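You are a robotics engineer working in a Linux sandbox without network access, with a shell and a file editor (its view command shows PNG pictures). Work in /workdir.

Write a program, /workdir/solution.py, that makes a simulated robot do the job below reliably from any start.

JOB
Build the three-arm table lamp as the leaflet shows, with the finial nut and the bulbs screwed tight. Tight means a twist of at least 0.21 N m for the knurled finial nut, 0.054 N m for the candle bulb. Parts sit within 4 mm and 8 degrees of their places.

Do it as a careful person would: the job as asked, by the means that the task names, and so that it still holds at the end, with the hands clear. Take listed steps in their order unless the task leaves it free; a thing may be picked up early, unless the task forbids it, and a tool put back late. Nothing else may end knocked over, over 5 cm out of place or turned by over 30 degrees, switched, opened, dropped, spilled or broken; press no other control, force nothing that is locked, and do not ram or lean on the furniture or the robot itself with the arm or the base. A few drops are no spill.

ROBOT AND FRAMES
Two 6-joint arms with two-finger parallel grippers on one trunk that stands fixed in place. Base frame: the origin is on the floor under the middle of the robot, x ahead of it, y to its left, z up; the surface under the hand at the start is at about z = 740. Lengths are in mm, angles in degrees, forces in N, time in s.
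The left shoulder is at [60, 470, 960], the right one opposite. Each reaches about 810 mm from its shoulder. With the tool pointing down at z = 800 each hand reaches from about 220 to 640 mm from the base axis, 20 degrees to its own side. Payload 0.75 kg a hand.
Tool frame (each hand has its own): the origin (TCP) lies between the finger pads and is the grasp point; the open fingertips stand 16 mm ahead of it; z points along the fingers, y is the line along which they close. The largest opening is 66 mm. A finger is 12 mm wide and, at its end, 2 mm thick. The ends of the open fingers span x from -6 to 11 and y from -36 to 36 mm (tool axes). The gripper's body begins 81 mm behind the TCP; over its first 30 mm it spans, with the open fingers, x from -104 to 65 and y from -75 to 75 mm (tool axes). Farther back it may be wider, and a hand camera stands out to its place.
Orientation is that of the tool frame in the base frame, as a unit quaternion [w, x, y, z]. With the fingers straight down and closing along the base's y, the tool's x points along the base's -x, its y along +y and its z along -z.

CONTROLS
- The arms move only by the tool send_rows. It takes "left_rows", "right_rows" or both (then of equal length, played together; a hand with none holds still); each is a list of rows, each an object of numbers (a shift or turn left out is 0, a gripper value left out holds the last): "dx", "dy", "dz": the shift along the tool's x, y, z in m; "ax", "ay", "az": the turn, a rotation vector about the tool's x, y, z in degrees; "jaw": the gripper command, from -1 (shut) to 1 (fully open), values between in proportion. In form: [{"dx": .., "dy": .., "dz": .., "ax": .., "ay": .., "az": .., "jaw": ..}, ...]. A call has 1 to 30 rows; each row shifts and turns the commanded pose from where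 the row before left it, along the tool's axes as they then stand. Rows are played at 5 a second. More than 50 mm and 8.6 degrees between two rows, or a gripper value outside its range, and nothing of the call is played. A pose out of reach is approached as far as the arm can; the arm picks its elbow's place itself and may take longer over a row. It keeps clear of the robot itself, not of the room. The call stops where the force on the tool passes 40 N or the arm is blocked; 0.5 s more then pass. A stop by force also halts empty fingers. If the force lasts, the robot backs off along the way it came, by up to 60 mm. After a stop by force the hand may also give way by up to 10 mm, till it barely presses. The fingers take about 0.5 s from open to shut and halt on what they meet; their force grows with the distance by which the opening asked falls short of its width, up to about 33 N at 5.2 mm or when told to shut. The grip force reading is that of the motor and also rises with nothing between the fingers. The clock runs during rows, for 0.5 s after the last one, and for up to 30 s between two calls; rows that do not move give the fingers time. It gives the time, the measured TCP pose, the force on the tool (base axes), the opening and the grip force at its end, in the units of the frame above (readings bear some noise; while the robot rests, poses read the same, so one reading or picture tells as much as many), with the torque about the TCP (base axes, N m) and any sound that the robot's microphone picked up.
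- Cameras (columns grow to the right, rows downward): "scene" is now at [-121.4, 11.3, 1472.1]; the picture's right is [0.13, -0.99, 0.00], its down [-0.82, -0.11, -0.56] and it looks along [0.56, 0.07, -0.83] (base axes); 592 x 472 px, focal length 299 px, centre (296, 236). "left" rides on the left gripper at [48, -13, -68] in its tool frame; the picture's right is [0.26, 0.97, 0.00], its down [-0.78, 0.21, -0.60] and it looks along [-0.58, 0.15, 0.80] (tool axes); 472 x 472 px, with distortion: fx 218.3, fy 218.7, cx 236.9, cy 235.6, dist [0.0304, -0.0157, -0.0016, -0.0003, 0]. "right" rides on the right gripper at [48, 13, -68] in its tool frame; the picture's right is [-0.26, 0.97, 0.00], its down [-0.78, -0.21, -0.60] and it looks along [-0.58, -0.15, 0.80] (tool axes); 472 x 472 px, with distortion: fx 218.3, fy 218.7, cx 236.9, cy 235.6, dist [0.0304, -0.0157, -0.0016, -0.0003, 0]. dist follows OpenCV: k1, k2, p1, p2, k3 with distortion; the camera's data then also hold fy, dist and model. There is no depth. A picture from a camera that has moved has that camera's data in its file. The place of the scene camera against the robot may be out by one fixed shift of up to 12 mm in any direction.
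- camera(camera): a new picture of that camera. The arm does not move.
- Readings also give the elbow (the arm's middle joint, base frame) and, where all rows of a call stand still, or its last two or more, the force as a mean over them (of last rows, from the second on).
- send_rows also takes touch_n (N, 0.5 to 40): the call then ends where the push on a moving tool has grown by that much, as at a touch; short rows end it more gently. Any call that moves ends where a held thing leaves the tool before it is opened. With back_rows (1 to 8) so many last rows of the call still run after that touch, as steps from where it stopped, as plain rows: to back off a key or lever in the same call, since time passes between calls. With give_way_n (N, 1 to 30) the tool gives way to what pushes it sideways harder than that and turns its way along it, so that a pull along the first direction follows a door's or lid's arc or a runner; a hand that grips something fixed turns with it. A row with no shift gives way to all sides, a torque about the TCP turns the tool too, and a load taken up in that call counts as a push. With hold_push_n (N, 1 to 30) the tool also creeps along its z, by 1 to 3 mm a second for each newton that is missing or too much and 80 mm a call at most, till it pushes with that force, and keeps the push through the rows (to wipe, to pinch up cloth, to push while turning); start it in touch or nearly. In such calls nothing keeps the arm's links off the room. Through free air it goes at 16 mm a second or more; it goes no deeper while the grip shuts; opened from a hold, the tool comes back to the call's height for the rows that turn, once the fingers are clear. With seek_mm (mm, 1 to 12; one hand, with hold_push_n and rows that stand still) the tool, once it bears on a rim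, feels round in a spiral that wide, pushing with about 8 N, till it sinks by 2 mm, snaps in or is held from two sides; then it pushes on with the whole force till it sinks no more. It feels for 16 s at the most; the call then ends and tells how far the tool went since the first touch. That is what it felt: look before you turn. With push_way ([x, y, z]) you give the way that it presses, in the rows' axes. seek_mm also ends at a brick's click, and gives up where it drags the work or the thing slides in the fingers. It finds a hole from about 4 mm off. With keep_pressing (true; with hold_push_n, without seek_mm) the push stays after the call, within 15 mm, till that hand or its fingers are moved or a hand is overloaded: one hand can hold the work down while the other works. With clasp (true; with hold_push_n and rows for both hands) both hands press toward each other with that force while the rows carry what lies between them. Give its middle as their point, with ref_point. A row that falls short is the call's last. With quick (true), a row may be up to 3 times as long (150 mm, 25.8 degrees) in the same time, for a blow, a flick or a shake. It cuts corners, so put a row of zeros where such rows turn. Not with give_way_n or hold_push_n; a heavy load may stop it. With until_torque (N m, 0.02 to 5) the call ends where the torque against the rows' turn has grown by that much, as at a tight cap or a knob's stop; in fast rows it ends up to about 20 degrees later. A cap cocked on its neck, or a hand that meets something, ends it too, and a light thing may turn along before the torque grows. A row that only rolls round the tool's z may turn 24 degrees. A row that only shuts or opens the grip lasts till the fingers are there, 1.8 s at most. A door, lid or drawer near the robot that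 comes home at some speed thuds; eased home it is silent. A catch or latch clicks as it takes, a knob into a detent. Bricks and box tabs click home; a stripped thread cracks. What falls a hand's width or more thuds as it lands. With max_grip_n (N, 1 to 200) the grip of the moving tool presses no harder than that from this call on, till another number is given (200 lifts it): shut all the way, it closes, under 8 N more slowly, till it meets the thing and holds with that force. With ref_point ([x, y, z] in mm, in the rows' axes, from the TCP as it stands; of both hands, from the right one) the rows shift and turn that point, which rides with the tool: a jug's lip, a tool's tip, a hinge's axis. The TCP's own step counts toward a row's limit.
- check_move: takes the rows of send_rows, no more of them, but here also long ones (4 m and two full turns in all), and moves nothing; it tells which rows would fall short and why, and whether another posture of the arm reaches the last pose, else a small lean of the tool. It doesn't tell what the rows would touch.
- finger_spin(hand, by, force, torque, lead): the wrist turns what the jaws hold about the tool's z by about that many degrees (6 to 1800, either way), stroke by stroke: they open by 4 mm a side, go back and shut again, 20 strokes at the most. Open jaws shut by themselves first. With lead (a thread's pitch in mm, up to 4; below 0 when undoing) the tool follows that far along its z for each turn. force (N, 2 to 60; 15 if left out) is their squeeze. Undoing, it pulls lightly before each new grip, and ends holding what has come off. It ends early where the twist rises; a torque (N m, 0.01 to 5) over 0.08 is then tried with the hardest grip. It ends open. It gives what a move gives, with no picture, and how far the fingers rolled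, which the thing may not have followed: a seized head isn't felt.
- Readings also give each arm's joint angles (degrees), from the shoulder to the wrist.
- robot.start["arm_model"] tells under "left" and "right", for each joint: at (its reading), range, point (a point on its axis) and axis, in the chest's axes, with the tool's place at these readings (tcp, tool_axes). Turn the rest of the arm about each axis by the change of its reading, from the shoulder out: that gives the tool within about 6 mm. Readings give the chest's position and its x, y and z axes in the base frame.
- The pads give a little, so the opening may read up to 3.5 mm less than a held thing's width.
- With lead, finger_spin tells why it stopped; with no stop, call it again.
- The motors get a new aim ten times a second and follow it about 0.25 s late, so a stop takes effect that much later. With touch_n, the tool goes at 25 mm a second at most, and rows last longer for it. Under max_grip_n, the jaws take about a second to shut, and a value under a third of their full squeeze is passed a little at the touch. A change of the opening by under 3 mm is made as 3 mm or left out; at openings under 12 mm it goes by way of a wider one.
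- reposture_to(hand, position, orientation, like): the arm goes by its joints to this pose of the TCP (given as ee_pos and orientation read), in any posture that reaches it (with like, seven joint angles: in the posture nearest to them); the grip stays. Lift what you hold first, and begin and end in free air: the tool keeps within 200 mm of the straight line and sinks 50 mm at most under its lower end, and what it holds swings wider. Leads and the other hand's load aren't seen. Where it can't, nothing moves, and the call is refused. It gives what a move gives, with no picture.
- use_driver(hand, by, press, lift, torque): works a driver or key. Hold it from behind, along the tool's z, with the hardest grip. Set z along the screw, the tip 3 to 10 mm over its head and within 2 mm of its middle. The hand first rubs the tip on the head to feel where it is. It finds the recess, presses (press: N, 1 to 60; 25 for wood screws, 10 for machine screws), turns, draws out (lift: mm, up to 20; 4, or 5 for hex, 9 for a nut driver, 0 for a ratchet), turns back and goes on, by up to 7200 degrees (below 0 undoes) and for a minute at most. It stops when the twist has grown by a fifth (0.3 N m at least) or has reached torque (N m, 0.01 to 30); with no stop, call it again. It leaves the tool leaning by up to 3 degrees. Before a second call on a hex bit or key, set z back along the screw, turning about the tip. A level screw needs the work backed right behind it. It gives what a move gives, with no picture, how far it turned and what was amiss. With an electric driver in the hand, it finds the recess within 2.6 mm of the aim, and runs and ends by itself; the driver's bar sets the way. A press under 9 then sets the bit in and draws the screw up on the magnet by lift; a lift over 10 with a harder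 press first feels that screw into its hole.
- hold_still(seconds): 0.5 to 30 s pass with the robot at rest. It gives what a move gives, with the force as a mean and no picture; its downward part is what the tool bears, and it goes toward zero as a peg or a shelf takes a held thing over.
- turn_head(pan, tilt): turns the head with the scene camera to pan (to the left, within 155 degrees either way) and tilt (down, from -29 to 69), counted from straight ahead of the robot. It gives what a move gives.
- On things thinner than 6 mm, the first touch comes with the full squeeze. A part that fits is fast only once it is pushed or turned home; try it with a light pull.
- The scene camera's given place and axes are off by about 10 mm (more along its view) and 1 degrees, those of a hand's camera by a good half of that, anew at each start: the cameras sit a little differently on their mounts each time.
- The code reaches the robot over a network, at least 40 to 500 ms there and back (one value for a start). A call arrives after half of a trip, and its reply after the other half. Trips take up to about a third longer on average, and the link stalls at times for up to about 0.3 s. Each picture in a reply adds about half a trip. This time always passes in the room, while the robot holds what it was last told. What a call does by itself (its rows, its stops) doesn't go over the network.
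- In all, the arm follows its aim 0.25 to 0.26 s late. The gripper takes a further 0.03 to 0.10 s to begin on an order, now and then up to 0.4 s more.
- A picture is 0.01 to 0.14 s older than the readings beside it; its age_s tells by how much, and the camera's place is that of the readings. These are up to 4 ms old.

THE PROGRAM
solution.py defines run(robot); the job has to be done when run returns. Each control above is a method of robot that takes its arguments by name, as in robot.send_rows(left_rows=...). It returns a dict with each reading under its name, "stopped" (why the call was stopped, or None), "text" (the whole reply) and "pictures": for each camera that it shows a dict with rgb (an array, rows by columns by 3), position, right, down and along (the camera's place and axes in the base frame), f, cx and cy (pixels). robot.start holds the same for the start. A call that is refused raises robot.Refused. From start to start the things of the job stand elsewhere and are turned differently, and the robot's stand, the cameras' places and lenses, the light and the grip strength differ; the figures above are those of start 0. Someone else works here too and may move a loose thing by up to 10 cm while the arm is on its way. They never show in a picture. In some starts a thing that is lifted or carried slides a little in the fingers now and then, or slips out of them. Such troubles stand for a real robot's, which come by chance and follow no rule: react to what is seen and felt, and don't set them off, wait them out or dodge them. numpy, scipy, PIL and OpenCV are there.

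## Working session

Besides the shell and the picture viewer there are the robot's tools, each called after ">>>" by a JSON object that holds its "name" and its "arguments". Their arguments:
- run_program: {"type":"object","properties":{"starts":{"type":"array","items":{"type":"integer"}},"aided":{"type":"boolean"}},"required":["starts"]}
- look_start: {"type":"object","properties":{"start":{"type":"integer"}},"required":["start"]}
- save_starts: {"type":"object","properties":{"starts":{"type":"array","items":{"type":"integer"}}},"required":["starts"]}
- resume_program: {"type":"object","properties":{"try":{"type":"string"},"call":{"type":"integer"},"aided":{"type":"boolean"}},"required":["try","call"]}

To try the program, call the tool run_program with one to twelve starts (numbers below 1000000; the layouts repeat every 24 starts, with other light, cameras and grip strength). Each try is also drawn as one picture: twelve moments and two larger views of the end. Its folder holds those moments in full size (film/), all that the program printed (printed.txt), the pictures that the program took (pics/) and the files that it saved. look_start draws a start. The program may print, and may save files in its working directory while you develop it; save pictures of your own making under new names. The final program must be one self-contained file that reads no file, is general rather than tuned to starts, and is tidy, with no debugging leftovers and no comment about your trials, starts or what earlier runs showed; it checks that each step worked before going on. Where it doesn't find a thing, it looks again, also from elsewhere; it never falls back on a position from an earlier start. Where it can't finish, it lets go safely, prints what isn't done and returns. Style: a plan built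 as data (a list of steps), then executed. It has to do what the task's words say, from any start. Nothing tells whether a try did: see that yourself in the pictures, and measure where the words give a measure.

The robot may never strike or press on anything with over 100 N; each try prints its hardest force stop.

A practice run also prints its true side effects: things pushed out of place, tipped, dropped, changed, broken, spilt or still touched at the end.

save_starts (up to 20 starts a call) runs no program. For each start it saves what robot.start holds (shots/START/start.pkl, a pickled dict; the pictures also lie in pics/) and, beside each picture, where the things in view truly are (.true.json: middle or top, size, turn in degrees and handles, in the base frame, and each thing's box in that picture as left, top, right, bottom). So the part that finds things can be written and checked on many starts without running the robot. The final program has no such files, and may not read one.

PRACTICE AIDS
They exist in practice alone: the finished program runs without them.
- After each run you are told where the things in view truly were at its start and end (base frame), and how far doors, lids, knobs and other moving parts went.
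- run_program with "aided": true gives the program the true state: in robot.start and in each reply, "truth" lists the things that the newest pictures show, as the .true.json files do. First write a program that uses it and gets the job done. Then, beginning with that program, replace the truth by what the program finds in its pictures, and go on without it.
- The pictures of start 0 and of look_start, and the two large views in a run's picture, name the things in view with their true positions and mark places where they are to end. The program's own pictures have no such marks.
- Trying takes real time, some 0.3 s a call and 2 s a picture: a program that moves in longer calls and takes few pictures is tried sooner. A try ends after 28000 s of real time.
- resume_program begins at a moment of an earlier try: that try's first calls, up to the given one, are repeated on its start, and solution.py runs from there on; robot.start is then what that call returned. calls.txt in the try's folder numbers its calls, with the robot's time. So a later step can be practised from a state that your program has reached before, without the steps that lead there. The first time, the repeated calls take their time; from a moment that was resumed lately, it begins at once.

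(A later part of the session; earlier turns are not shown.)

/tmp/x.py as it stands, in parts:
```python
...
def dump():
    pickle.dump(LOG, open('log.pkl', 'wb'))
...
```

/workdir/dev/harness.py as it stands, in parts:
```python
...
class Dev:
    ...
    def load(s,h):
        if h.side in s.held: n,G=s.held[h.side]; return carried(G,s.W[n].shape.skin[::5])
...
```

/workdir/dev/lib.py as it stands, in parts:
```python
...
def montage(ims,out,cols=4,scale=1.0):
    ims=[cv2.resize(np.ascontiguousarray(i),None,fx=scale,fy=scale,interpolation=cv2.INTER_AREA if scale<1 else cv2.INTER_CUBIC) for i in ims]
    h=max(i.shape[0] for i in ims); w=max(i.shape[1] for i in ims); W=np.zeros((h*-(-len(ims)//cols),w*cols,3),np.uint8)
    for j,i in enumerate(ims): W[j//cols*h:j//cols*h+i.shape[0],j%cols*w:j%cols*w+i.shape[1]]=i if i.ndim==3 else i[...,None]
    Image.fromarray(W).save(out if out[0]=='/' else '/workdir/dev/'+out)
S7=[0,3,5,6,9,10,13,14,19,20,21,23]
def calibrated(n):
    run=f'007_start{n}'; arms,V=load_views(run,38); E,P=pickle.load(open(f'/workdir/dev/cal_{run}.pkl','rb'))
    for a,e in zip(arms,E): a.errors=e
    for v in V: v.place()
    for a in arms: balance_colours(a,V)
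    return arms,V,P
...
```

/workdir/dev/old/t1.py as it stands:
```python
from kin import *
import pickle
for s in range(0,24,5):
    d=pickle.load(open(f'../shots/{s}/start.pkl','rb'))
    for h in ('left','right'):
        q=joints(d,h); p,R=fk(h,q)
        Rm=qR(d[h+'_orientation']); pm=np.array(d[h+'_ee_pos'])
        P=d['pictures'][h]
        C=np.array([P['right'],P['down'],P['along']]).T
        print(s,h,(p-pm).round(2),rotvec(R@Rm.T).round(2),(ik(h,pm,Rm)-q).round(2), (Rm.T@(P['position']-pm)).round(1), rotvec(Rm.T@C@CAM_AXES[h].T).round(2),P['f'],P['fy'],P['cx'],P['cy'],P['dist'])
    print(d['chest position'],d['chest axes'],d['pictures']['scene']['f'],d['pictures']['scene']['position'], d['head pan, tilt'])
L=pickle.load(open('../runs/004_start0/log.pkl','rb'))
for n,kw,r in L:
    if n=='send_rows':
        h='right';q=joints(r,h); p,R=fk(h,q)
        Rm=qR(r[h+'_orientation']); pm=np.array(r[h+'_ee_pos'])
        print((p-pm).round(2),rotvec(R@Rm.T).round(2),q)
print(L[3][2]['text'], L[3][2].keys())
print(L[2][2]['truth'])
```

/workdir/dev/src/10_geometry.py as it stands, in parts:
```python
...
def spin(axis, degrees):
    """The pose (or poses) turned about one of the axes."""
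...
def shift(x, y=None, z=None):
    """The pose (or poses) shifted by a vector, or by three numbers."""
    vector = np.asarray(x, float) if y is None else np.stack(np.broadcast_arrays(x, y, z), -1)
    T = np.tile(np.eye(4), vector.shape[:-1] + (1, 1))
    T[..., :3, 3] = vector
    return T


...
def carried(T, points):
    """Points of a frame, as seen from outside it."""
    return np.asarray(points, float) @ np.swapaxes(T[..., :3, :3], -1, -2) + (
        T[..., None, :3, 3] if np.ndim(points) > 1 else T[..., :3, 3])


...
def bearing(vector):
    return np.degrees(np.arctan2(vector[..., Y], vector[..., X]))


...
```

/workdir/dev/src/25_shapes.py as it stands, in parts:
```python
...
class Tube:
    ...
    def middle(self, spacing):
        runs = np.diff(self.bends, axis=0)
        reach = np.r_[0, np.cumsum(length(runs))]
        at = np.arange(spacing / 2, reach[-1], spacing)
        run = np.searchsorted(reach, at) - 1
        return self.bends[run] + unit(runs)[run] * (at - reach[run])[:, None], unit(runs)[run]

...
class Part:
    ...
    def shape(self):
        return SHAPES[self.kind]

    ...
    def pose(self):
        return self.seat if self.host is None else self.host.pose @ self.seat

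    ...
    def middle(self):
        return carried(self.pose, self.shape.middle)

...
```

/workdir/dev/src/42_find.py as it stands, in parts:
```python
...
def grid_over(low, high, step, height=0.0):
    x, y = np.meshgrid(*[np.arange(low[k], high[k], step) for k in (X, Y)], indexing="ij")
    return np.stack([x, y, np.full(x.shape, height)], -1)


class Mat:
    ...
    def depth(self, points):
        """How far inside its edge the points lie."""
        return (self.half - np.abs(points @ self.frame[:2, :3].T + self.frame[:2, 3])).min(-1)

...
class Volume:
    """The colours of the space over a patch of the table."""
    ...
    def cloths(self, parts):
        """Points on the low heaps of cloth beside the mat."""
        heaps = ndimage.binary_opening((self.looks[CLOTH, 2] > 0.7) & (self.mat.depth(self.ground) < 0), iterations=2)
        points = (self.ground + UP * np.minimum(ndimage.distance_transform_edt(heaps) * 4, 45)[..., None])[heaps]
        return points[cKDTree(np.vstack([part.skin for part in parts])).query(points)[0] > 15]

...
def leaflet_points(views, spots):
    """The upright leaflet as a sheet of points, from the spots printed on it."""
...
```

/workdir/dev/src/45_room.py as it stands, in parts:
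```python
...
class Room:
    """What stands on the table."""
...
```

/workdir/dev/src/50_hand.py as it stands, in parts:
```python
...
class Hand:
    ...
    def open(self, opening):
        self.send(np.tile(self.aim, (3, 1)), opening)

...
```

```bash
cd /workdir/dev; cat harness.py; cat lib.py; cat t1.py; cat /workdir/solution.py
```

```text
exec(open('/workdir/dev/lib.py').read())
import json, traceback
class Spy:
    def __init__(s,robot): s.r=robot; s.start=robot.start; s.Refused=robot.Refused; s.log=[dict(name='start',kw={},r=robot.start)]; s.n=0; s.last=robot.start
    def __getattr__(s,name):
        f=getattr(s.r,name)
        def call(**kw):
            r=f(**kw); s.n+=1
            if 'left_ee_pos' in r: s.last=r
            s.log.append(dict(name=name,kw=kw,r=r,last={k:v for k,v in s.last.items() if k not in('pictures','truth','text')})); return r
        return call
OUT=None
def say(*a):
    print(*a,file=OUT,flush=True)
def tool_at(p,yaw=0,tilt=0,towards=0):
    """tool pointing down, x along bearing yaw; leaning so that the fingers point along bearing `towards`"""
    return shift(p)@spin(Z,towards)@spin(Y,-tilt)@spin(Z,yaw-towards)@spin(X,180)
def cal0(hands):
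    for h,(e,l,b) in zip(hands,pickle.load(open('/workdir/dev/cal0.pkl','rb'))): h.arm.errors,h.arm.level,h.arm.balance=e,l,b
def run(robot):
    global OUT
    OUT=open('out.txt','w'); spy=Spy(robot)
    try: experiment(spy)
    except Exception: say(traceback.format_exc()); print(traceback.format_exc()[-600:])
    pickle.dump(spy.log,open('log.pkl','wb'))
def rep(robot,tag,h,T=None,pic=False):
    v=h.look() if pic else None; P=h.pose
    say(robot.n,tag,robot.last['clock'],'at',P[:3,3],'err',(np.r_[P[:3,3]-T[:3,3],to_step(P@inverse(T))[3:]] if T is not None else ''),'F',h.force,'M',h.torque,'w',h.opening,robot.last[h.side+'_gripper_force'],robot.last['stopped'],{k:v for k,v in robot.last.items() if not k.startswith(('left_','right_','chest','head','clock','text','pictures','truth','stopped','left joints','right joints'))})
    return v
def settle(h,T,n=3,tol=1.0):
    for i in range(n):
        h.glide(T)
        e=h.pose[:3,3]-T[:3,3]; say('   e',e)
        if length(e[:2])<tol and abs(e[2])<1.5*tol+.7: break
def keep(name,robot,*things): pickle.dump(things,open(f'/workdir/dev/state_{name}.pkl','wb')); say('KEPT',name,robot.n)
def keep_hands(name,robot,hands,*more): keep(name,robot,[({k:v for k,v in h.__dict__.items() if k not in('robot','arm')},h.arm.__dict__) for h in hands],*more)
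def load_hands(name,robot):
    hands=[Hand(robot,s) for s in('left','right')]; D,*more=pickle.load(open(f'/workdir/dev/state_{name}.pkl','rb'))
    for h,(d,a) in zip(hands,D):
        d.pop('drag',0); h.__dict__.update(d); h.arm.__dict__.update(a)
        if 'sag' not in d: h.sag=h.aim-h.joints-h.way*h.drag
    return (hands,*more)
@dataclass(eq=False)
class Thing:
    kind: str
    pose: np.ndarray
    @property
    def shape(s): return SHAPES[s.kind]
    def may_hide(s,eye,p,r):
        c=carried(s.pose,s.shape.middle); d=p-eye; t=np.clip((c-eye)@d/(d@d),0,1.2); return length(eye+t*d-c)<r+s.shape.reach
def lying(p,b,r): return shift(p)@spin(Z,b)@spin(Y,90)@shift(0,0,-r)
def boxpts(lo,hi,s=4): return Block(1,lo,hi).skin(s)
def world0():
    T=json.load(open(_g.glob('/workdir/shots/0/pics/*scene*.true.json')[0]))['things']; W={}
    for t in T:
        k=NAMES[t['name']]; P=shift(*t['centre'][:2],t['foot_top_z'][0])@spin(Z,t['yaw'])
        if k=='arm': P=shift(t['centre'][0],-216,794)@spin(Z,-90)
        n=k if k not in('arm','pan','sleeve','shade') else k+str(sum(x.startswith(k) for x in W)); W[n]=Thing(k,P)
    W['nut']=Thing('nut',shift(593.3,100.1,749)); W['bulb0']=Thing('bulb',lying([487.5,-345.5,766],194.5,35)); W['bulb1']=Thing('bulb',lying([588,-345,766],142,35))
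    C=[boxpts((x-11,-226,749),(x+11,-203,794)) for x in(383,478,573)]+[boxpts((x-16,-402,749),(x+16,-370,765)) for x in(393,488,583)]
    y,h=np.meshgrid(np.arange(-262,162,6.),np.arange(0,310,6.)); C.append(np.stack([645+h*.25,y,749+h],-1).reshape(-1,3))
    return W,np.vstack(C)
class Dev:
    def __init__(s,robot,name=None):
        s.robot=robot
        if name: s.hands,s.W,s.C,s.held=load_hands(name,robot); s.W={k:Thing(*v) for k,v in s.W.items()}
        else: s.hands=[Hand(robot,x) for x in('left','right')]; cal0(s.hands); s.W,s.C=world0(); s.held={}
        s.L,s.R=s.hands
    def keep(s,name): keep_hands(name,s.robot,s.hands,{k:(t.kind,t.pose) for k,t in s.W.items()},s.C,s.held)
    def load(s,h):
        if h.side in s.held: n,G=s.held[h.side]; return carried(G,s.W[n].shape.skin[::5])
    def obstacles(s,h,without=()):
        o=s.hands[h is s.L]; hn=[v[0] for v in s.held.values()]
        P=[s.C]+[carried(t.pose,t.shape.skin) for n,t in s.W.items() if n not in without and n not in hn]
        P+=[carried(o.pose,boxpts(*b,9)) for b in HAND_BOXES]+[carried(o.pose,boxpts((-12,-45,-80),(15,45,16),9))]
        if s.load(o) is not None and s.held[o.side][0] not in without: P.append(carried(o.pose,s.load(o)))
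        return Obstacles(np.vstack(P),lambda p:np.full(p.shape[:-1],749.))
    def travel(s,h,q,jaw=None,without=()):
        O=s.obstacles(h,without); op=66 if jaw else h.opening
        way=plan_route(h.arm,h.joints,q,lambda J:O.gap(h.arm,J,op,s.load(h)))
        pts=np.vstack([np.linspace(a,b,15)[1:] for a,b in zip([h.joints,*way],way)]); return h.follow(pts,jaw=jaw)
    def choose(s,h,poses,opening,without=(),cost=0,need=3,load=None):
        """poses: N x K x 4 x 4"""
        J=h.arm.joints_for(poses); ok=~np.isnan(J).any((1,2)); O=s.obstacles(h,without)
        c=cost+np.maximum(0,35-J[...,2]).max(1)+np.maximum(0,25-J[...,4]).max(1)+.01*effort(J[:,0],h.joints)+np.maximum(0,np.abs(J[...,5])-140).max(1)*.3; best=None
        for i in np.flatnonzero(ok)[np.argsort(c[ok])][:400]:
            if best and c[i]>best[0]: break
            g=O.gap(h.arm,J[i],opening,load,12).min()
            if g>need and (best is None or c[i]+3*max(0,8-g)<best[0]): best=(c[i]+3*max(0,8-g),i,g)
        if best is None: raise Trouble('no pose')
        say('chose',best,J[best[1],-1]); return best[1]
    def view(s,h,p,dist,az,el,without=()):
        d=np.array([np.cos(np.radians(el))*np.cos(np.radians(az)),np.cos(np.radians(el))*np.sin(np.radians(az)),np.sin(np.radians(el))])
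        C=plane(p+dist*d,unit(np.cross(UP,d)),np.cross(-d,unit(np.cross(UP,d))))
        r,u=[a.ravel() for a in np.meshgrid(np.arange(0,360,10),[12,22,32])]
        P=C@spin(Z,r)@spin(X,-u)@inverse(h.arm.mount(h.arm.errors))
        i=s.choose(h,P[:,None],66,without,cost=np.abs(u-22)*.2,need=10,load=s.load(h)); s.travel(h,h.arm.joints_for(P[i]),without=without); return h.look()
    def grips(s,p,tilts,depth=0):
        a,t,f=[x.ravel() for x in np.meshgrid(np.arange(0,360,10),tilts,[180,0])]
        return np.array([tool_at(p,aa+ff,tt,aa) for aa,tt,ff in zip(a,t,f)])@shift(-3.0,0,-depth),t
    def pick(s,h,n,height,tilts,width,depth=4,P=None,force=200):
        t=s.W[n]
        G,tl=s.grips(carried(t.pose,[0,0,height]),tilts,depth) if P is None else (P,0)
        seq=np.stack([G@shift(0,0,-55),G@shift(0,0,-25),G],1); i=s.choose(h,seq,width,[n],cost=tl*.3,need=1.5); G0=inverse(t.pose)@G[i]
        s.travel(h,h.arm.joints_for(seq[i,0]),jaw=1); V=[h.look()]; h.glide(seq[i,1],jaw=width/33-1); V.append(h.look())
        f=fit(t.shape,t.pose,V,np.array([3,3,.3,0,0,2. if t.kind in('arm','bulb') else 0])); say(n,'fit',f.pose[:3,3]-t.pose[:3,3],f.support); t.pose=f.pose
        T=t.pose@G0; settle(h,T); rep(s.robot,'at',h,T,1); h.set_jaw(0,max_grip_n=force); rep(s.robot,'shut',h,T,1)
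        s.held[h.side]=(n,inverse(h.pose)@t.pose); h.glide(shift(0,0,45)@h.pose,.3); s.inhand(h)
    def inhand(s,h,V=None,sp=(1.5,1,1.5,1,2,1)):
        n,G=s.held[h.side]; V=V or [(h.look(),h.pose)]
        f=fit(s.W[n].shape,G,[v for v,_ in V],np.array(sp,float),axes=np.eye(4),carriers=[c for _,c in V]); say(n,'in hand',to_step(f.pose@inverse(G)),f.support,'at',f.pose[:3,3]); s.held[h.side]=(n,f.pose)
        s.pics=[crop(v,s.W[n].shape,c@f.pose) for v,c in V]
def present(D,h,n_views,p=(330,0,1010),tilt=80):
    """holds the part up between the arms and looks at it with the other hand"""
    o=D.hands[h is D.L]; n,G=D.held[h.side]; sg=1 if h is D.R else -1
    P=np.array([tool_at(p,a+f,t,a) for a in sg*np.arange(20,130,10) for t in (tilt-10,tilt,tilt+10) for f in (0,180)])
    i=D.choose(h,P[:,None],h.opening,load=D.load(h)); D.travel(h,h.arm.joints_for(P[i])); V=[(h.look(),h.pose)]
    for dist,az,el in n_views:
        try: V.append((D.view(o,carried(h.pose@G,D.W[n].shape.middle),dist,az,el),h.pose))
        except Trouble as e: say('no view',dist,az,el,e)
    return V
def place_choice(D,h,poses,yaws=np.arange(0,360,10),without=()):
    n,G=D.held[h.side]; seq=np.array([[P@spin(Z,y)@inverse(G) for P in poses] for y in yaws])
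    i=D.choose(h,seq,h.opening+8,without,need=1); return seq[i]

def park(D,h): D.travel(h,h.arm.joints_for(tool_at([300,350 if h is D.L else -350,1030],180)),jaw=None if h.side in D.held else 1)
def put(D,h,goal,hover,yaws=np.arange(0,360,10),without=(),short=0,press=6,width=None,watch=None,release=True):
    """lowers the held part from `hover` above its goal"""
    n,G=D.held[h.side]; robot=D.robot
    seq=np.array([[goal@spin(Z,y)@shift(0,0,z)@inverse(G) for z in (hover+22,hover+4,(hover+short)/2,short)] for y in yaws])
    i=D.choose(h,seq,h.opening+6,without,need=.5); goal=goal@spin(Z,yaws[i])
    D.travel(h,h.arm.joints_for(seq[i,0])); o=D.hands[h is D.L]
    if watch: D.view(o,carried(goal,[0,0,hover]),*watch)
    D.inhand(h); G=D.held[h.side][1]; at=lambda z:goal@shift(0,0,z)@inverse(G)
    for off in [(0,0),(2,0),(-1,1.7),(-1,-1.7),(3,3),(-3,3),(-3,-3),(3,-3)]:
        O=shift(*off,0); settle(h,O@at(hover+4),3,.7); rep(robot,f'hover {off}',h,O@at(hover+4))
        z=max(hover-16,short-press); h.glide(O@at(z),.12,free=False); rep(robot,'try',h,at(z))
        if watch: o.look()
        now=(inverse(goal)@h.pose@G)[2,3]
        if now<max(hover-7,short+1.5): break
    else: raise Trouble('not on')
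    if z>short-press:
        goal=shift(np.clip((h.pose@G)[:3,3]-goal[:3,3],-2,2)*[1,1,0])@goal; h.glide(at(short-press),.25,free=False); rep(robot,'down',h,at(short))
    if release: let_go(D,h,goal,width)
    return goal
def let_go(D,h,goal,width=None):
    n,G=D.held.pop(h.side); h.glide(h.pose,.2,free=False); h.set_jaw(width or min(66,h.opening+12)); rep(D.robot,'open',h,None,1); D.W[n].pose=goal
    h.glide(h.pose@shift(0,0,-25)if 0 else shift(0,0,25)@h.pose@shift(0,0,-20),.3); h.look()
    say([(t['name'],t['centre'],t['foot_top_z'],t['tilt'],t['yaw']) for t in things_of(D.robot.log[-1]['r'].get('truth',[])) if NAMES.get(t['name'])==D.W[n].kind])
def approach(h,T,back,stops=(14,6,0),tol=.8,tries=3,look=True):
    """comes to T from the direction `back`"""
    for k in range(tries):
        for s in stops if k==0 else (13,5,0):
            h.glide(shift(back*s)@T,.4)
            if look and s<7: v=h.look()
            e=h.pose[:3,3]-T[:3,3]-back*s; say('   e',s,e)
        if length(e-back*(e@back))<tol: break
def pick2(D,h,n,P,width,cost=0,force=200,lift=45,spread=None,need=1.5):
    t=D.W[n]; seq=np.stack([P@shift(0,0,-60),P@shift(0,0,-30),P],1); i=D.choose(h,seq,width,[n],cost=cost,need=need); G0=inverse(t.pose)@P[i]
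    D.travel(h,h.arm.joints_for(seq[i,0]),jaw=1); V=[h.look()]; h.glide(seq[i,1],jaw=width/33-1); V.append(h.look())
    f=fit(t.shape,t.pose,V,np.array([3,3,.3,0,0,2. if t.kind in('arm','bulb') else 0] if spread is None else spread)); say(n,'fit',f.pose[:3,3]-t.pose[:3,3],f.support); t.pose=f.pose
    T=t.pose@G0; approach(h,T,-T[:3,2],(10,0),1.5,2); h.set_jaw(0,max_grip_n=force); rep(D.robot,'shut',h,T,1)
    D.held[h.side]=(n,inverse(h.pose)@t.pose); h.glide(shift(0,0,lift)@h.pose,.15,free=False); rep(D.robot,'lifted',h,shift(0,0,lift)@T); D.inhand(h)
def measure(D,h,target,tshape,spread,tspread,watch=True):
    """fits the held part and the target in the same pictures; returns the target's pose"""
    n,G=D.held[h.side]; o=D.hands[h is D.L]; V=[h.look()]+([o.look()] if watch else []); S=D.W[n].shape
    held=Thing(D.W[n].kind,h.pose@G); tt=Thing(tshape,target)
    f=fit(S,h.pose@G,V,np.array(spread,float),axes=h.pose@shift(3.5,0,14),others=[tt],reaches=(7,4,2,1.2)); held.pose=f.pose
    g=fit(SHAPES[tshape],target,V,np.array(tspread,float),others=[held],reaches=(3,1.5,1.2))
    G2=inverse(h.pose)@f.pose; say('measure held',to_step(inverse(G)@G2),round(f.support,2),f.doubt,'target',to_step(inverse(target)@g.pose),round(g.support,2)); D.held[h.side]=(n,G2)
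    D.pics=[draw(v,SHAPES[tshape],g.pose,crop(v,S,f.pose),s=0) if 0 else crop(v,S,f.pose,others=[tt]) for v in V]+[crop(v,SHAPES[tshape],g.pose,others=[held]) for v in V]
    return g.pose
def fit_arm(D,name,k,watch,turn=0):
    L,R=D.hands; robot=D.robot; A=D.W[name]; H=D.W['hub']
    ts=np.repeat([0,10,20,30],2); P=np.array([A.pose@shift(1.5,0,.3+abs(t)*.085)@spin(Y,t)@spin(Z,y)@spin(X,180)@shift(-3.45,0,-16.3) for t,y in zip(ts,[0,180]*4)])
    goal=lambda:H.pose@spin(Z,120*k)@shift(18,0,26)
    C=shift(H.pose[:3,3]); J=R.arm.joints_for((C@spin(Z,np.linspace(0,turn,13))@inverse(C)@shift(0,0,20)@goal()@inverse(A.pose))[:,None]@P)
    ok=~np.isnan(J).any((0,2))&(np.abs(np.diff(J,axis=0)).max((0,2))<40); say('ok',ok,J[0,:,5],J[-1,:,5])
    pick2(D,R,name,P[ok],18,cost=ts[ok]*.3,spread=[2,2,1,.3,.3,1.5]); pics=D.pics
    at=lambda z:goal()@shift(0,0,z)@inverse(D.held['right'][1])
    D.travel(R,R.arm.joints_for(at(55))); R.glide(at(38)); D.view(L,carried(goal(),[15,0,10]),*watch)
    for attempt in range(6):
        H.pose=measure(D,R,H.pose,'hub',[1,.4,1,.5,4,.5],[.7,.7,.5,1.5,1.5,2]); pics+=D.pics if attempt==0 else D.pics[:2]
        R.glide(at(30),.4); R.look(); R.glide(at(25),.4)
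        H.pose=measure(D,R,H.pose,'hub',[.5,.3,.5,.3,2,.3],[.5,.5,.5,0,0,1]); rep(robot,'hover',R,at(25))
        R.glide(at(15),.1,free=False); rep(robot,'try',R,at(20.8),1); L.look()
        if (inverse(goal())@R.pose@D.held['right'][1])[2,3]<17.5: break
        R.glide(shift(0,0,38-(inverse(goal())@R.pose@D.held['right'][1])[2,3])@R.pose,.2,free=False)
    R.glide(shift(0,0,-4-(inverse(goal())@R.pose@D.held['right'][1])[2,3])@R.pose,.12,free=False); rep(robot,'down',R,at(0),1)
    measure(D,R,H.pose,'hub',[1,.4,1,.5,4,.5],[.7,.7,.5,0,0,2]); montage(pics+D.pics,'b.png',5)
    if turn:
        park(D,L); C=shift(H.pose[:3,3]); P0=shift(0,0,.5)@R.pose; J=R.arm.joints_for(C@spin(Z,np.linspace(0,turn,40)[1:])@inverse(C)@P0); say(J[-1]); R.follow(J,.4,free=False); M=C@spin(Z,turn)@inverse(C); rep(robot,'turned',R,M@P0,1)
        for n,t in D.W.items():
            if n=='hub' or n[:3]=='arm' and t.pose[2,3]>850: t.pose=M@t.pose
    let_go(D,R,goal(),22)
def take(D,h,n,height,depth,tilts,width,**kw):
    P,tl=D.grips(carried(D.W[n].pose,[0,0,height]),tilts,depth); pick2(D,h,n,P,width,cost=tl*.3,**kw)
def stage(D,h,xy,width=None):
    n,G=D.held[h.side]; goal=shift(*xy,749.); yaws=np.arange(0,360,10)
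    seq=np.array([[goal@spin(Z,y)@shift(0,0,z)@inverse(G) for z in (30,0)] for y in yaws]); i=D.choose(h,seq,h.opening+8,need=-1); goal=goal@spin(Z,yaws[i])
    D.travel(h,h.arm.joints_for(seq[i,0])); h.glide(shift(0,0,-4)@seq[i,1],.15,free=False); rep(D.robot,'down',h,seq[i,1]); goal=shift(((h.pose@G)[:3,3]-goal[:3,3])*[1,1,0])@goal; let_go(D,h,goal,width)
def hover(D,h,goal,z,watch,without=()):
    n,G=D.held[h.side]; yaws=np.arange(0,360,10); o=D.hands[h is D.L]
    seq=np.array([[goal@spin(Z,y)@shift(0,0,q)@inverse(G) for q in (z+25,z,0)] for y in yaws]); i=D.choose(h,seq,h.opening+6,without,need=-.5); goal=goal@spin(Z,yaws[i])
    D.travel(h,h.arm.joints_for(seq[i,0]))
    if watch: D.view(o,carried(goal,[0,0,z]),*watch)
    return goal
def both(D,h):
    o=D.hands[h is D.L]; D.inhand(h,[(h.look(),h.pose),(o.look(),h.pose)])
def watch(D,o,n,tag,P,pics,sp=(2,2,2,2,2,0)):
    v=o.look(); S=D.W[n].shape; f=fit(S,P,[v],np.array(sp,float)); say('   seen',tag,f.pose[:3,3],'tilt',round(float(angle_between(f.pose[:3,2],UP)),1),round(f.support,2)); pics.append(crop(v,S,f.pose,200,1.6)); return f.pose
def twist(h,C,deg,down=0,speed=.6,**kw):
    """turns clockwise about the vertical through C"""
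    s=np.linspace(0,1,int(abs(deg)/4)+2)[1:]; return h.follow(h.arm.joints_for(shift(C)@shift(0*s,0*s,-down*s)@spin(Z,-deg*s)@shift(-np.array(C))@h.pose),speed,free=False,**kw)
def nudge(h,point,move):
    """moves a point of the tool frame sideways by the wrist alone"""
    q=h.joints; P=carried(h.arm.tool(q+np.vstack([np.zeros(6),np.eye(6)[3:5]*.1])),point); J=((P[1:]-P[0])/.1).T[:2]
    d=np.zeros(6); d[3:5]=np.linalg.solve(J.T@J+.05*np.eye(2),J.T@move[:2]); way=np.where(np.abs(d)>.03,np.sign(d),h.way); d[np.abs(d)<=.03]=0
    aim=h.aim+d+(way-h.way)*h.drag; h.way=way; h.send(np.array([aim,aim])); h.sag=h.aim-h.joints-way*h.drag
def spun(robot,h,**kw):
    r=robot.finger_spin(hand=h.side,**kw); h.read(r); h.aim=h.motors.copy(); rep(robot,'spin',h,None,1); say({k:v for k,v in r.items() if 'joint' in k and h.side in k})
def resync(D):
    for h in D.hands: h.read(D.robot.start if 'left_ee_pos' in D.robot.start else D.robot.hold_still(seconds=.5)); h.aim=h.motors.copy(); h.look(); h.aim=h.joints+h.sag+h.way*h.drag
def truly(robot,*kinds):
    say('   truth',[(NAMES.get(t['name'],t['name']),t['centre'],t['foot_top_z'],t['tilt'],t['yaw']) for t in things_of(robot.log[-1]['r'].get('truth',[])) if NAMES.get(t['name'],t['name']) in kinds or t['name'] not in NAMES])
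def stroke(D,h,n,tip,width,deg,q6,pitch,steps=1,force=200,sp=(1.5,1.5,1,0,0,0)):
    t=D.W[n]; robot=D.robot; yaws=np.arange(0,360,5.); P=np.array([tool_at(t.pose[:3,3]+[0,0,tip+16.3],y)@shift(-3,0,0) for y in yaws]); J=h.arm.joints_for(P); i=np.nanargmin(np.abs(J[:,5]-q6))
    back=wrapped(yaws[i]-bearing(h.pose[:3,0])); back+=360*round((h.joints[5]-q6-back)/360); s=np.linspace(0,1,40)[1:]
    h.follow(h.arm.joints_for(np.array([tool_at(t.pose[:3,3]+[0,0,tip+16.3+3*(1-x)],yaws[i]-back*(1-x))@shift(-3,0,0) for x in s])))
    v=h.look(); f=fit(t.shape,t.pose,[v],np.array(sp,float)); t.pose=f.pose; say(' seen',f.pose[:3,3],round(f.support,2),'hand off',h.pose[:3,3]-P[i][:3,3])
    h.set_jaw(0,max_grip_n=force); h.look(); T0=h.pose; C=carried(T0,[0,0,16.3]); x=(inverse(T0)@t.pose)[0,3]; C=carried(T0,[x,0,16.3]); rep(robot,'shut',h)
    for k in range(steps):
        s=(k+np.linspace(0,1,int(deg/steps/4)+2)[1:])/steps
        h.follow(h.arm.joints_for(shift(C)@shift(0*s,0*s,-pitch*deg/360*s)@spin(Z,-deg*s)@shift(-C)@T0),.8,free=False,rest=2); m=h.aim[5]-h.motors[5]; rep(robot,'turned',h,None,1); say('   lag',round(m,2),round(h.aim[5]-h.joints[5],2)); truly(robot,'foot','cover')
    h.set_jaw(width); t.pose=shift(0,0,-pitch*deg/360)@t.pose
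def tighten(D,h,n,tip,width,deg,q6,pitch,until,force=200):
    t=D.W[n]; robot=D.robot; yaws=np.arange(0,360,5.); P=np.array([tool_at(t.pose[:3,3]+[0,0,tip+16.3],y)@shift(-3,0,0) for y in yaws]); J=h.arm.joints_for(P); i=np.nanargmin(np.abs(J[:,5]-q6))
    back=wrapped(yaws[i]-bearing(h.pose[:3,0])); back+=360*round((h.joints[5]-q6-back)/360); s=np.linspace(0,1,40)[1:]
    h.follow(h.arm.joints_for(np.array([tool_at(t.pose[:3,3]+[0,0,tip+16.3+3*(1-x)],yaws[i]-back*(1-x))@shift(-3,0,0) for x in s])))
    v=h.look(); f=fit(t.shape,t.pose,[v],np.array([1.5,1.5,1,0,0,0])); t.pose=f.pose; say(' seen',f.pose[:3,3],round(f.support,2),'hand off',h.pose[:3,3]-P[i][:3,3])
    h.set_jaw(0,max_grip_n=force); h.look(); T0=h.pose; x=(inverse(T0)@t.pose)[0,3]; C=carried(T0,[x,0,16.3]); rep(robot,'shut',h); q0=h.joints[5]
    s=np.linspace(0,1,int(deg/4)+2)[1:]
    r=h.follow(h.arm.joints_for(shift(C)@shift(0*s,0*s,-pitch*deg/360*s)@spin(Z,-deg*s)@shift(-C)@T0),.8,free=False,rest=2,until_torque=until); rep(robot,'turned',h,None,1); say('   by',h.joints[5]-q0); truly(robot,'foot')
    h.set_jaw(width); t.pose=shift(0,0,-pitch*(h.joints[5]-q0)/360)@t.pose; return r['stopped']
def lower(D,h,goal,top,offs,watchn=True):
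    n,G=D.held[h.side]; robot=D.robot; o=D.hands[h is D.L]; pics=[]
    for off in offs:
        at=lambda z:shift(*off,0)@goal@shift(0,0,z)@inverse(D.held[h.side][1]); rel=lambda:(h.pose@D.held[h.side][1])[:3,3]-goal[:3,3]
        h.glide(at(top+12),.4); h.look(); h.glide(at(top+5),.4); both(D,h); say('hover',rel()); pics+=D.pics
        h.glide(shift(0,0,top-10-rel()[2])@h.pose,.1,free=False); rep(robot,'try',h); both(D,h); say('tried',rel()); pics+=D.pics[1:]
        if rel()[2]<top-5: break
    h.glide(shift(0,0,-4-rel()[2])@h.pose,.12,free=False); rep(robot,'down',h); both(D,h); say('down',rel()); return pics+D.pics[1:]
"""dev loader: executes the source modules into this namespace"""
import glob, os, json, pickle, sys, time
for _f in sorted(glob.glob('/workdir/dev/src/*.py')):
    exec(compile(open(_f).read(), _f, 'exec'), globals())
np.set_printoptions(suppress=True, linewidth=200, precision=2)
from PIL import Image
def cam_of(P):
    T=shift(P['position']); u,_,v=np.linalg.svd(np.array([P['right'],P['down'],P['along']]).T); T[:3,:3]=u@v; return T
def load_views(run,upto=999):
    arms=[Arm('left'),Arm('right')]; V=[]; L=pickle.load(open(f'/workdir/runs/{run}/log.pkl','rb'))
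    for i,e in enumerate(L[:upto]):
        if e['name']=='camera' and e['kw']['camera']!='scene':
            h=e['kw']['camera']; a=arms[h=='right']; P=e['r']['pictures'][h]
            v=View(a,P,a.backward(cam_of(P)@inverse(a.given_mount)),e['last'][h+'_gripper_width']); v.index=i; V.append(v)
    return arms,V
def montage(ims,out,cols=4,scale=1.0):
    ims=[cv2.resize(np.ascontiguousarray(i),None,fx=scale,fy=scale,interpolation=cv2.INTER_AREA if scale<1 else cv2.INTER_CUBIC) for i in ims]
    h=max(i.shape[0] for i in ims); w=max(i.shape[1] for i in ims); W=np.zeros((h*-(-len(ims)//cols),w*cols,3),np.uint8)
    for j,i in enumerate(ims): W[j//cols*h:j//cols*h+i.shape[0],j%cols*w:j%cols*w+i.shape[1]]=i if i.ndim==3 else i[...,None]
    Image.fromarray(W).save(out if out[0]=='/' else '/workdir/dev/'+out)
S7=[0,3,5,6,9,10,13,14,19,20,21,23]
def calibrated(n):
    run=f'007_start{n}'; arms,V=load_views(run,38); E,P=pickle.load(open(f'/workdir/dev/cal_{run}.pkl','rb'))
    for a,e in zip(arms,E): a.errors=e
    for v in V: v.place()
    for a in arms: balance_colours(a,V)
    return arms,V,P
def truth_of(n): return json.load(open(glob.glob(f'/workdir/shots/{n%24}/pics/*scene*.true.json')[0]))['things']
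NAMES={'lamp foot':'foot','brass stem':'stem','china bead':'bead','lamp hub':'hub','hub cover':'cover','lamp arm':'arm','drip pan':'pan','candle sleeve':'sleeve','tulip shade':'shade'}
def ortho(v,T,ur,vr,s=3,gamma=1):
    u,w=np.meshgrid(np.arange(ur[0],ur[1],1/s),np.arange(vr[1],vr[0],-1/s))
    px=v.pixels(carried(T,np.stack([u,w,0*u],-1).reshape(-1,3))).reshape(u.shape+(2,)).astype(np.float32)
    return cv2.remap(np.clip((v.rgb/255.)**gamma*255,0,255).astype(np.uint8),px,None,cv2.INTER_CUBIC)
def draw(v,parts,im,s=1,o=(0,0),col=(255,0,0),others=()):
    L=sight(v,[(p.shape,p.pose) for p in parts],[(p.shape,p.pose) for p in others])
    for p,n in zip(v.pixels(L.points),L.normals):
        q=(p-o+.5)*s-.5; t=n[::-1]*[1,-1]*1.2
        cv2.line(im,tuple(((q-t)*16).astype(int).tolist()),tuple(((q+t)*16).astype(int).tolist()),col,1,cv2.LINE_AA,4)
    return im
def crop(v,parts,size=300,pad=1.25,others=(),gamma=.75,text=''):
    px=v.pixels(np.vstack([p.skin for p in parts])); px=px[(px>-500).all(1)]; px=np.clip(px,-20,492) if len(px) else np.zeros((1,2)); c=(px.min(0)+px.max(0))/2; r=max((px.max(0)-px.min(0)).max()/2*pad,12); s=size/(2*r); o=c-r
    im=cv2.warpAffine(np.clip((v.rgb/255)**gamma*255,0,255).astype(np.uint8),np.array([[s,0,(.5-o[0])*s-.5],[0,s,(.5-o[1])*s-.5]]),(size,size),flags=cv2.INTER_CUBIC)
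    im=draw(v,parts,im,s,o,others=others); cv2.putText(im,text,(2,12),0,.42,(0,0,0),3); cv2.putText(im,text,(2,12),0,.42,(255,255,255),1); return im
def tilt_of(T): return float(angle_between(T[:3,2],UP))
from lib import *
ims=[]
for n in map(int,sys.argv[2:]):
    t=time.time(); arms,V,P=calibrated(n)
    mat=Mat(V); vol=Volume(V,mat,*WORK_SPACE)
    F=vol.find(list(Counter(COUNTS).elements()),[],leaflet_points(V,P)); F.sort(key=lambda p:list(COUNTS).index(p.kind))
    print(n,len(F),round(time.time()-t),leaflet_points(V,P).min(0),leaflet_points(V,P).max(0),' '.join(f'{p.kind}:{p.support:.2f}'+(f'/{tilt_of(p.pose):.0f}' if tilt_of(p.pose)>3 else '') for p in F),flush=True)
    row=[crop(nearest_views(V,p.middle,3)[-1],[p],90,1.4,text=p.kind) for p in F]; ims+=row+[np.zeros((90,90,3),np.uint8)]*(21-len(row))
    pickle.dump([(p.kind,p.pose) for p in F],open(f'found_{n}.pkl','wb'))
montage(ims,sys.argv[1],21)
exec(open('/workdir/dev/harness.py').read())
def experiment(robot):
    D=Dev(robot,'x'); L,R=D.hands; B=D.W['bulb0']; B.pose=shift(480.3,-195.2,917.3); park(D,L)
    P=np.array([tool_at(B.pose[:3,3]+[0,0,31+16.3+50],y)@shift(-3,0,0) for y in range(0,360,10)]); J=R.arm.joints_for(P); i=np.nanargmin(np.abs(J[:,5]+140))
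    D.travel(R,J[i],jaw=1); V=[R.look()]; R.glide(shift(0,0,-25)@P[i]); V.append(R.look()); B.pose=fit(B.shape,B.pose,V,np.array([2,2,1,0,0,0.])).pose; R.glide(shift(0,0,-47)@P[i],jaw=45/33-1)
    for k in range(2): stroke(D,R,'bulb0',31,45,280,-140,2.6,2,12)
    D.keep('y')
    for k in range(3): stroke(D,R,'bulb0',31,45,280,-140,2.6,7,12)
    stroke(D,R,'bulb0',31,45,120,-140,2.6,4,200); R.look(); stroke(D,R,'bulb0',31,45,10,-140,2.6,1,12)
```

View /workdir/start0/pics/000_scene.png

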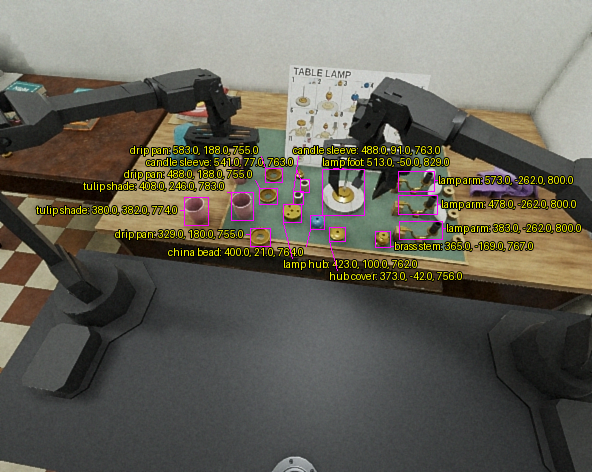

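```bash
cd /workdir/dev; cat > mkrooms.py <<'EOF'
from lib import *
for n in S7:
    arms,V,P=calibrated(n); mat=Mat(V); vol=Volume(V,mat,*WORK_SPACE)
    parts=[Part(k,p) for k,p in pickle.load(open(f'found_{n}.pkl','rb'))]
    pickle.dump((mat.__dict__,leaflet_points(V,P),vol.cloths(parts),[a.__dict__ for a in arms]),open(f'room_{n}.pkl','wb'))
EOF
export OPENBLAS_NUM_THREADS=1; time python3 mkrooms.py
cat >> lib.py <<'EOF'
def room_of(n):
    m,leaf,cl,arms=pickle.load(open(f'/workdir/dev/room_{n}.pkl','rb')); mat=Mat.__new__(Mat); mat.__dict__.update(m)
    parts=[Part(k,p) for k,p in pickle.load(open(f'/workdir/dev/found_{n}.pkl','rb'))]
    racks=[carried(shift(*p.pose[:2,3],MAT_TOP)@spin(Z,bearing(p.pose[:3,0])),SHAPES['rack'].skin) for p in parts if p.kind=='arm']
    return Room(mat,parts,np.vstack([leaf,cl,*racks])),arms
COL=dict(foot=(200,200,200),stem=(255,160,0),bead=(0,0,255),hub=(255,255,0),arm=(200,170,0),cover=(255,100,0),nut=(255,0,0),pan=(160,120,0),sleeve=(255,255,255),bulb=(0,255,255),shade=(255,120,200))
def topview(room,s=.45,text='',extra=()):
    im=np.zeros((int(680*s),int(1250*s),3),np.uint8); px=lambda p:(np.clip(((830-p[...,0])*s).astype(int),0,im.shape[0]-1),np.clip(((650-p[...,1])*s).astype(int),0,im.shape[1]-1))
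    g=grid_over(*WORK_SPACE,1.5).reshape(-1,3); im[px(g[room.mat.depth(g)>0])]=(20,60,30); im[px(room.fixed)]=(110,110,110)
    for sh in ([60,470],[60,-470]):
        for r in (500,560):
            a=np.linspace(0,6.3,500); im[px(np.c_[sh[0]+r*np.cos(a),sh[1]+r*np.sin(a)])]=(90,90,200)
    for p in sorted(room.parts,key=lambda p:p.middle[2]): im[px(p.skin)]=COL[p.kind]
    for e in extra: im[px(e)]=(0,255,0)
    cv2.putText(im,text,(2,14),0,.5,(255,255,255),1); return im
EOF
python3 -c "
from lib import *
montage([topview(room_of(n)[0],text=str(n)) for n in S7],'a.png',3)"
```

```text
real	0m36.393s
user	0m35.718s
sys	0m0.543s
```

View /workdir/dev/a.png

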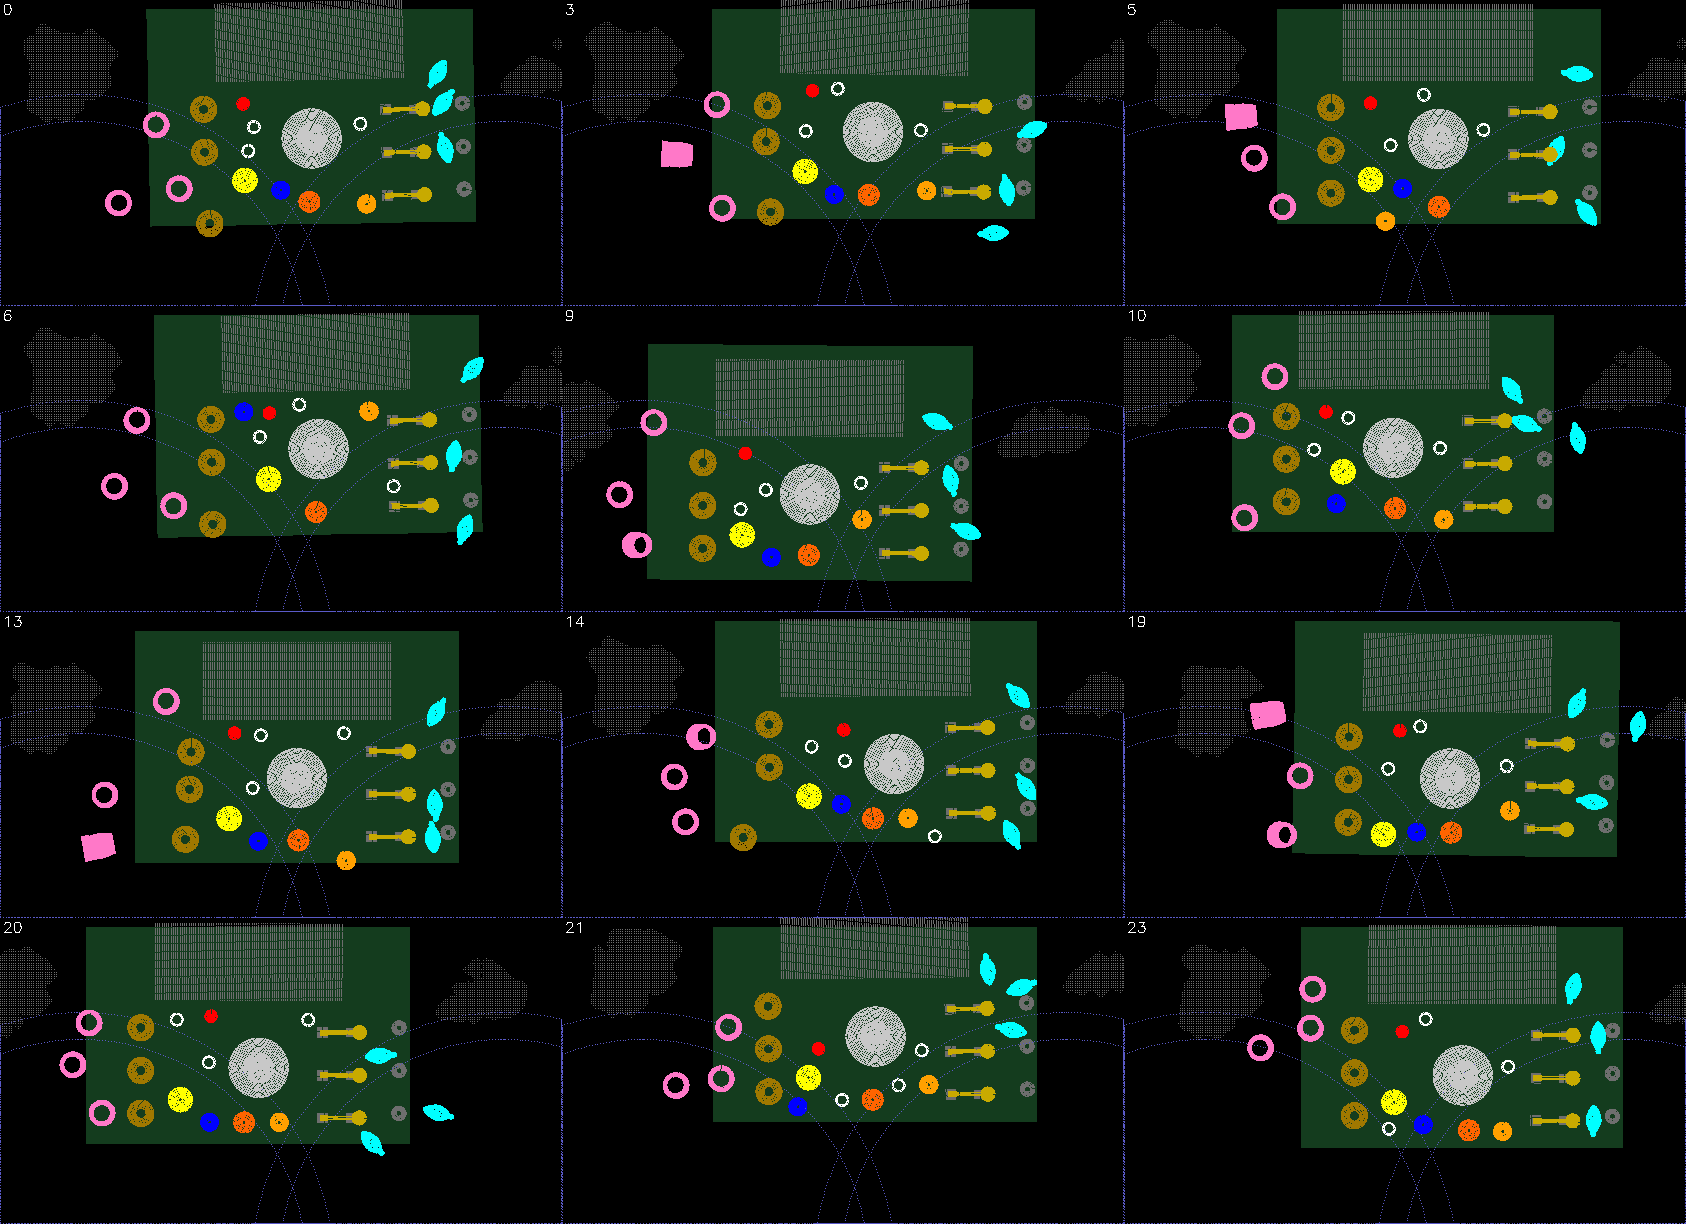

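```bash
cd /workdir/runs; ls | tail -22 | tr '\n' ' '; echo; grep -E "turned|seen|shut" 039_start0/out.txt | sed -E "s/at \[[^]]*\] err//; s/None.*//" | cut -c1-150 | tail -42; for r in $(ls | tail -14); do echo $r $(grep -c turned $r/out.txt 2>/dev/null) $(grep -c nut $r/out.txt 2>/dev/null); done
```

```text
018_start0 019_start0 020_start0 021_start0 022_start0 023_start0 024_start0 025_start0 026_start0 027_start0 028_start0 029_start0 030_start0 031_start0 032_start0 033_start0 034_start0 035_start0 036_start0 037_start0 038_start0 039_start0 
14 turned 1345.8   F [-1.6 -0.8  0.6] M [-0.07  0.08  0.05] w 31.7 10.5 
17 turned 1355.2   F [2.6 1.4 0.6] M [ 0.05 -0.17 -0.03] w 31.7 10.2 
 seen [ 479.69 -196.67  914.51] 0.62 hand off [ 0.02  0.12 -1.09]
23 shut 1372.7   F [7.3 3.4 0.3] M [-0.11  0.1   0.  ] w 31.7 9.2 
26 turned 1382.1   F [-2.1 -1.9 -0.3] M [-0.04  0.02  0.03] w 31.7 10.1 
29 turned 1391.4   F [11.2  6.4 -0.6] M [0.01 0.15 0.02] w 31.7 10.1 
 seen [ 479.21 -197.03  912.48] 0.59 hand off [-0.98  0.6   1.39]
35 shut 1408.8   F [3.5 2.9 0.6] M [-0.18  0.01 -0.01] w 31.7 9.4 
37 turned 1413.5   F [-3.3 -1.7  0.1] M [-0.1   0.08  0.02] w 31.7 9.5 
39 turned 1418.1   F [-2.7 -2.  -0.5] M [-0.07  0.01  0.02] w 31.7 9.6 
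41 turned 1422.7   F [-4.9 -2.3  0.5] M [-0.11  0.2   0.05] w 31.7 9.9 
43 turned 1427.6   F [ 7.   4.6 -0.2] M [ 0.06 -0.05  0.01] w 31.7 9.8 
45 turned 1432.3   F [3.4 2.4 0.9] M [ 0.11 -0.04 -0.01] w 31.7 10.0 
47 turned 1437.2   F [8.4 5.3 0.1] M [0.01 0.13 0.01] w 31.7 10.2 
49 turned 1441.9   F [10.4  5.5 -0.1] M [-0.12  0.16  0.03] w 31.7 10.4 
 seen [ 479.91 -196.91  910.22] 0.63 hand off [0.78 0.55 0.82]
55 shut 1459.1   F [3.7 3.5 0.6] M [-0.07  0.01  0.01] w 31.7 9.6 
57 turned 1463.8   F [-7.3 -4.8  0.1] M [ 0.04 -0.11  0.04] w 31.7 9.7 
59 turned 1468.4   F [-7.  -5.6 -0.2] M [ 0.07 -0.04  0.01] w 31.7 9.4 
61 turned 1473.2   F [-4.4 -3.2 -0.3] M [-0.01 -0.05  0.05] w 31.7 9.9 
63 turned 1477.9   F [-9.  -5.1 -0.3] M [ 0.04 -0.15  0.03] w 31.7 9.7 
65 turned 1482.6   F [ 7.5  5.2 -0.6] M [-0.1   0.04  0.05] w 31.7 9.5 
67 turned 1487.3   F [8.3 4.7 0.1] M [0.03 0.02 0.09] w 31.7 9.7 
69 turned 1492.5   F [ 3.3  2.5 -1.1] M [-0.05 -0.03  0.17] w 31.7 9.5 
 seen [ 478.81 -197.61  908.37] 0.66 hand off [ 1.21 -0.26  0.58]
75 shut 1510.0   F [8.1 5.8 1.4] M [-0.09  0.12 -0.01] w 31.7 9.3 
77 turned 1514.6   F [-1.3 -1.3  0.6] M [ 0.   -0.02  0.2 ] w 31.7 9.6 
79 turned 1519.3   F [-4.  -2.6  1.4] M [ 0.1  -0.1   0.17] w 31.7 9.9 
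81 turned 1524.1   F [6.5 3.2 0.3] M [-0.14  0.19  0.15] w 31.7 10.0 
83 turned 1528.8   F [4.4 2.5 0.5] M [-0.15  0.13  0.15] w 31.7 9.8 
85 turned 1533.5   F [ 6.   2.4 -0.6] M [-0.07  0.12  0.2 ] w 31.7 9.4 
87 turned 1538.2   F [-2.  -2.2 -0.4] M [ 0.04 -0.1   0.21] w 31.7 10.2 
89 turned 1542.9   F [-4.2 -2.4  1.2] M [-0.09  0.    0.15] w 31.7 9.7 
 seen [ 477.75 -198.17  908.06] 0.64 hand off [0.01 0.94 1.74]
95 shut 1559.6   F [8.6 5.3 0.7] M [-0.03  0.15  0.03] w 31.2 33.1 
97 turned 1563.9   F [-4.3 -5.3  0.5] M [ 0.18 -0.08  0.41] w 31.0 33.2 
99 turned 1567.8   F [-2.4 -2.1 -0.5] M [ 0.05 -0.16  0.01] w 0.0 25.8 stopped in row 9 (right hand): the held thing left the tool; the commanded pose
101 turned 1572.0   F [-3.3 -8.2  0.4] M [ 0.14 -0.06  0.05] w 0.0 25.2 
103 turned 1576.4   F [ 4.7 -3.8  3.6] M [0.04 0.1  0.02] w 0.0 25.6 
 seen [ 479.23 -200.53  908.11] 0.57 hand off [-0.73 -3.12 -2.17]
109 shut 1589.2   F [7.8 5.7 1.2] M [-0.19  0.16  0.01] w 31.7 9.9 
111 turned 1592.8   F [1.5 0.7 2.9] M [-0.17  0.1   0.17] w 31.7 10.1 
026_start0 0 0
027_start0 1 0
028_start0 0 1
029_start0 0 6
030_start0 4 1
031_start0 2 0
032_start0 10 0
033_start0 27 0
034_start0 3 0
035_start0 0 0
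036_start0 0 0
037_start0 0 0
038_start0 0 0
039_start0 30 0
```

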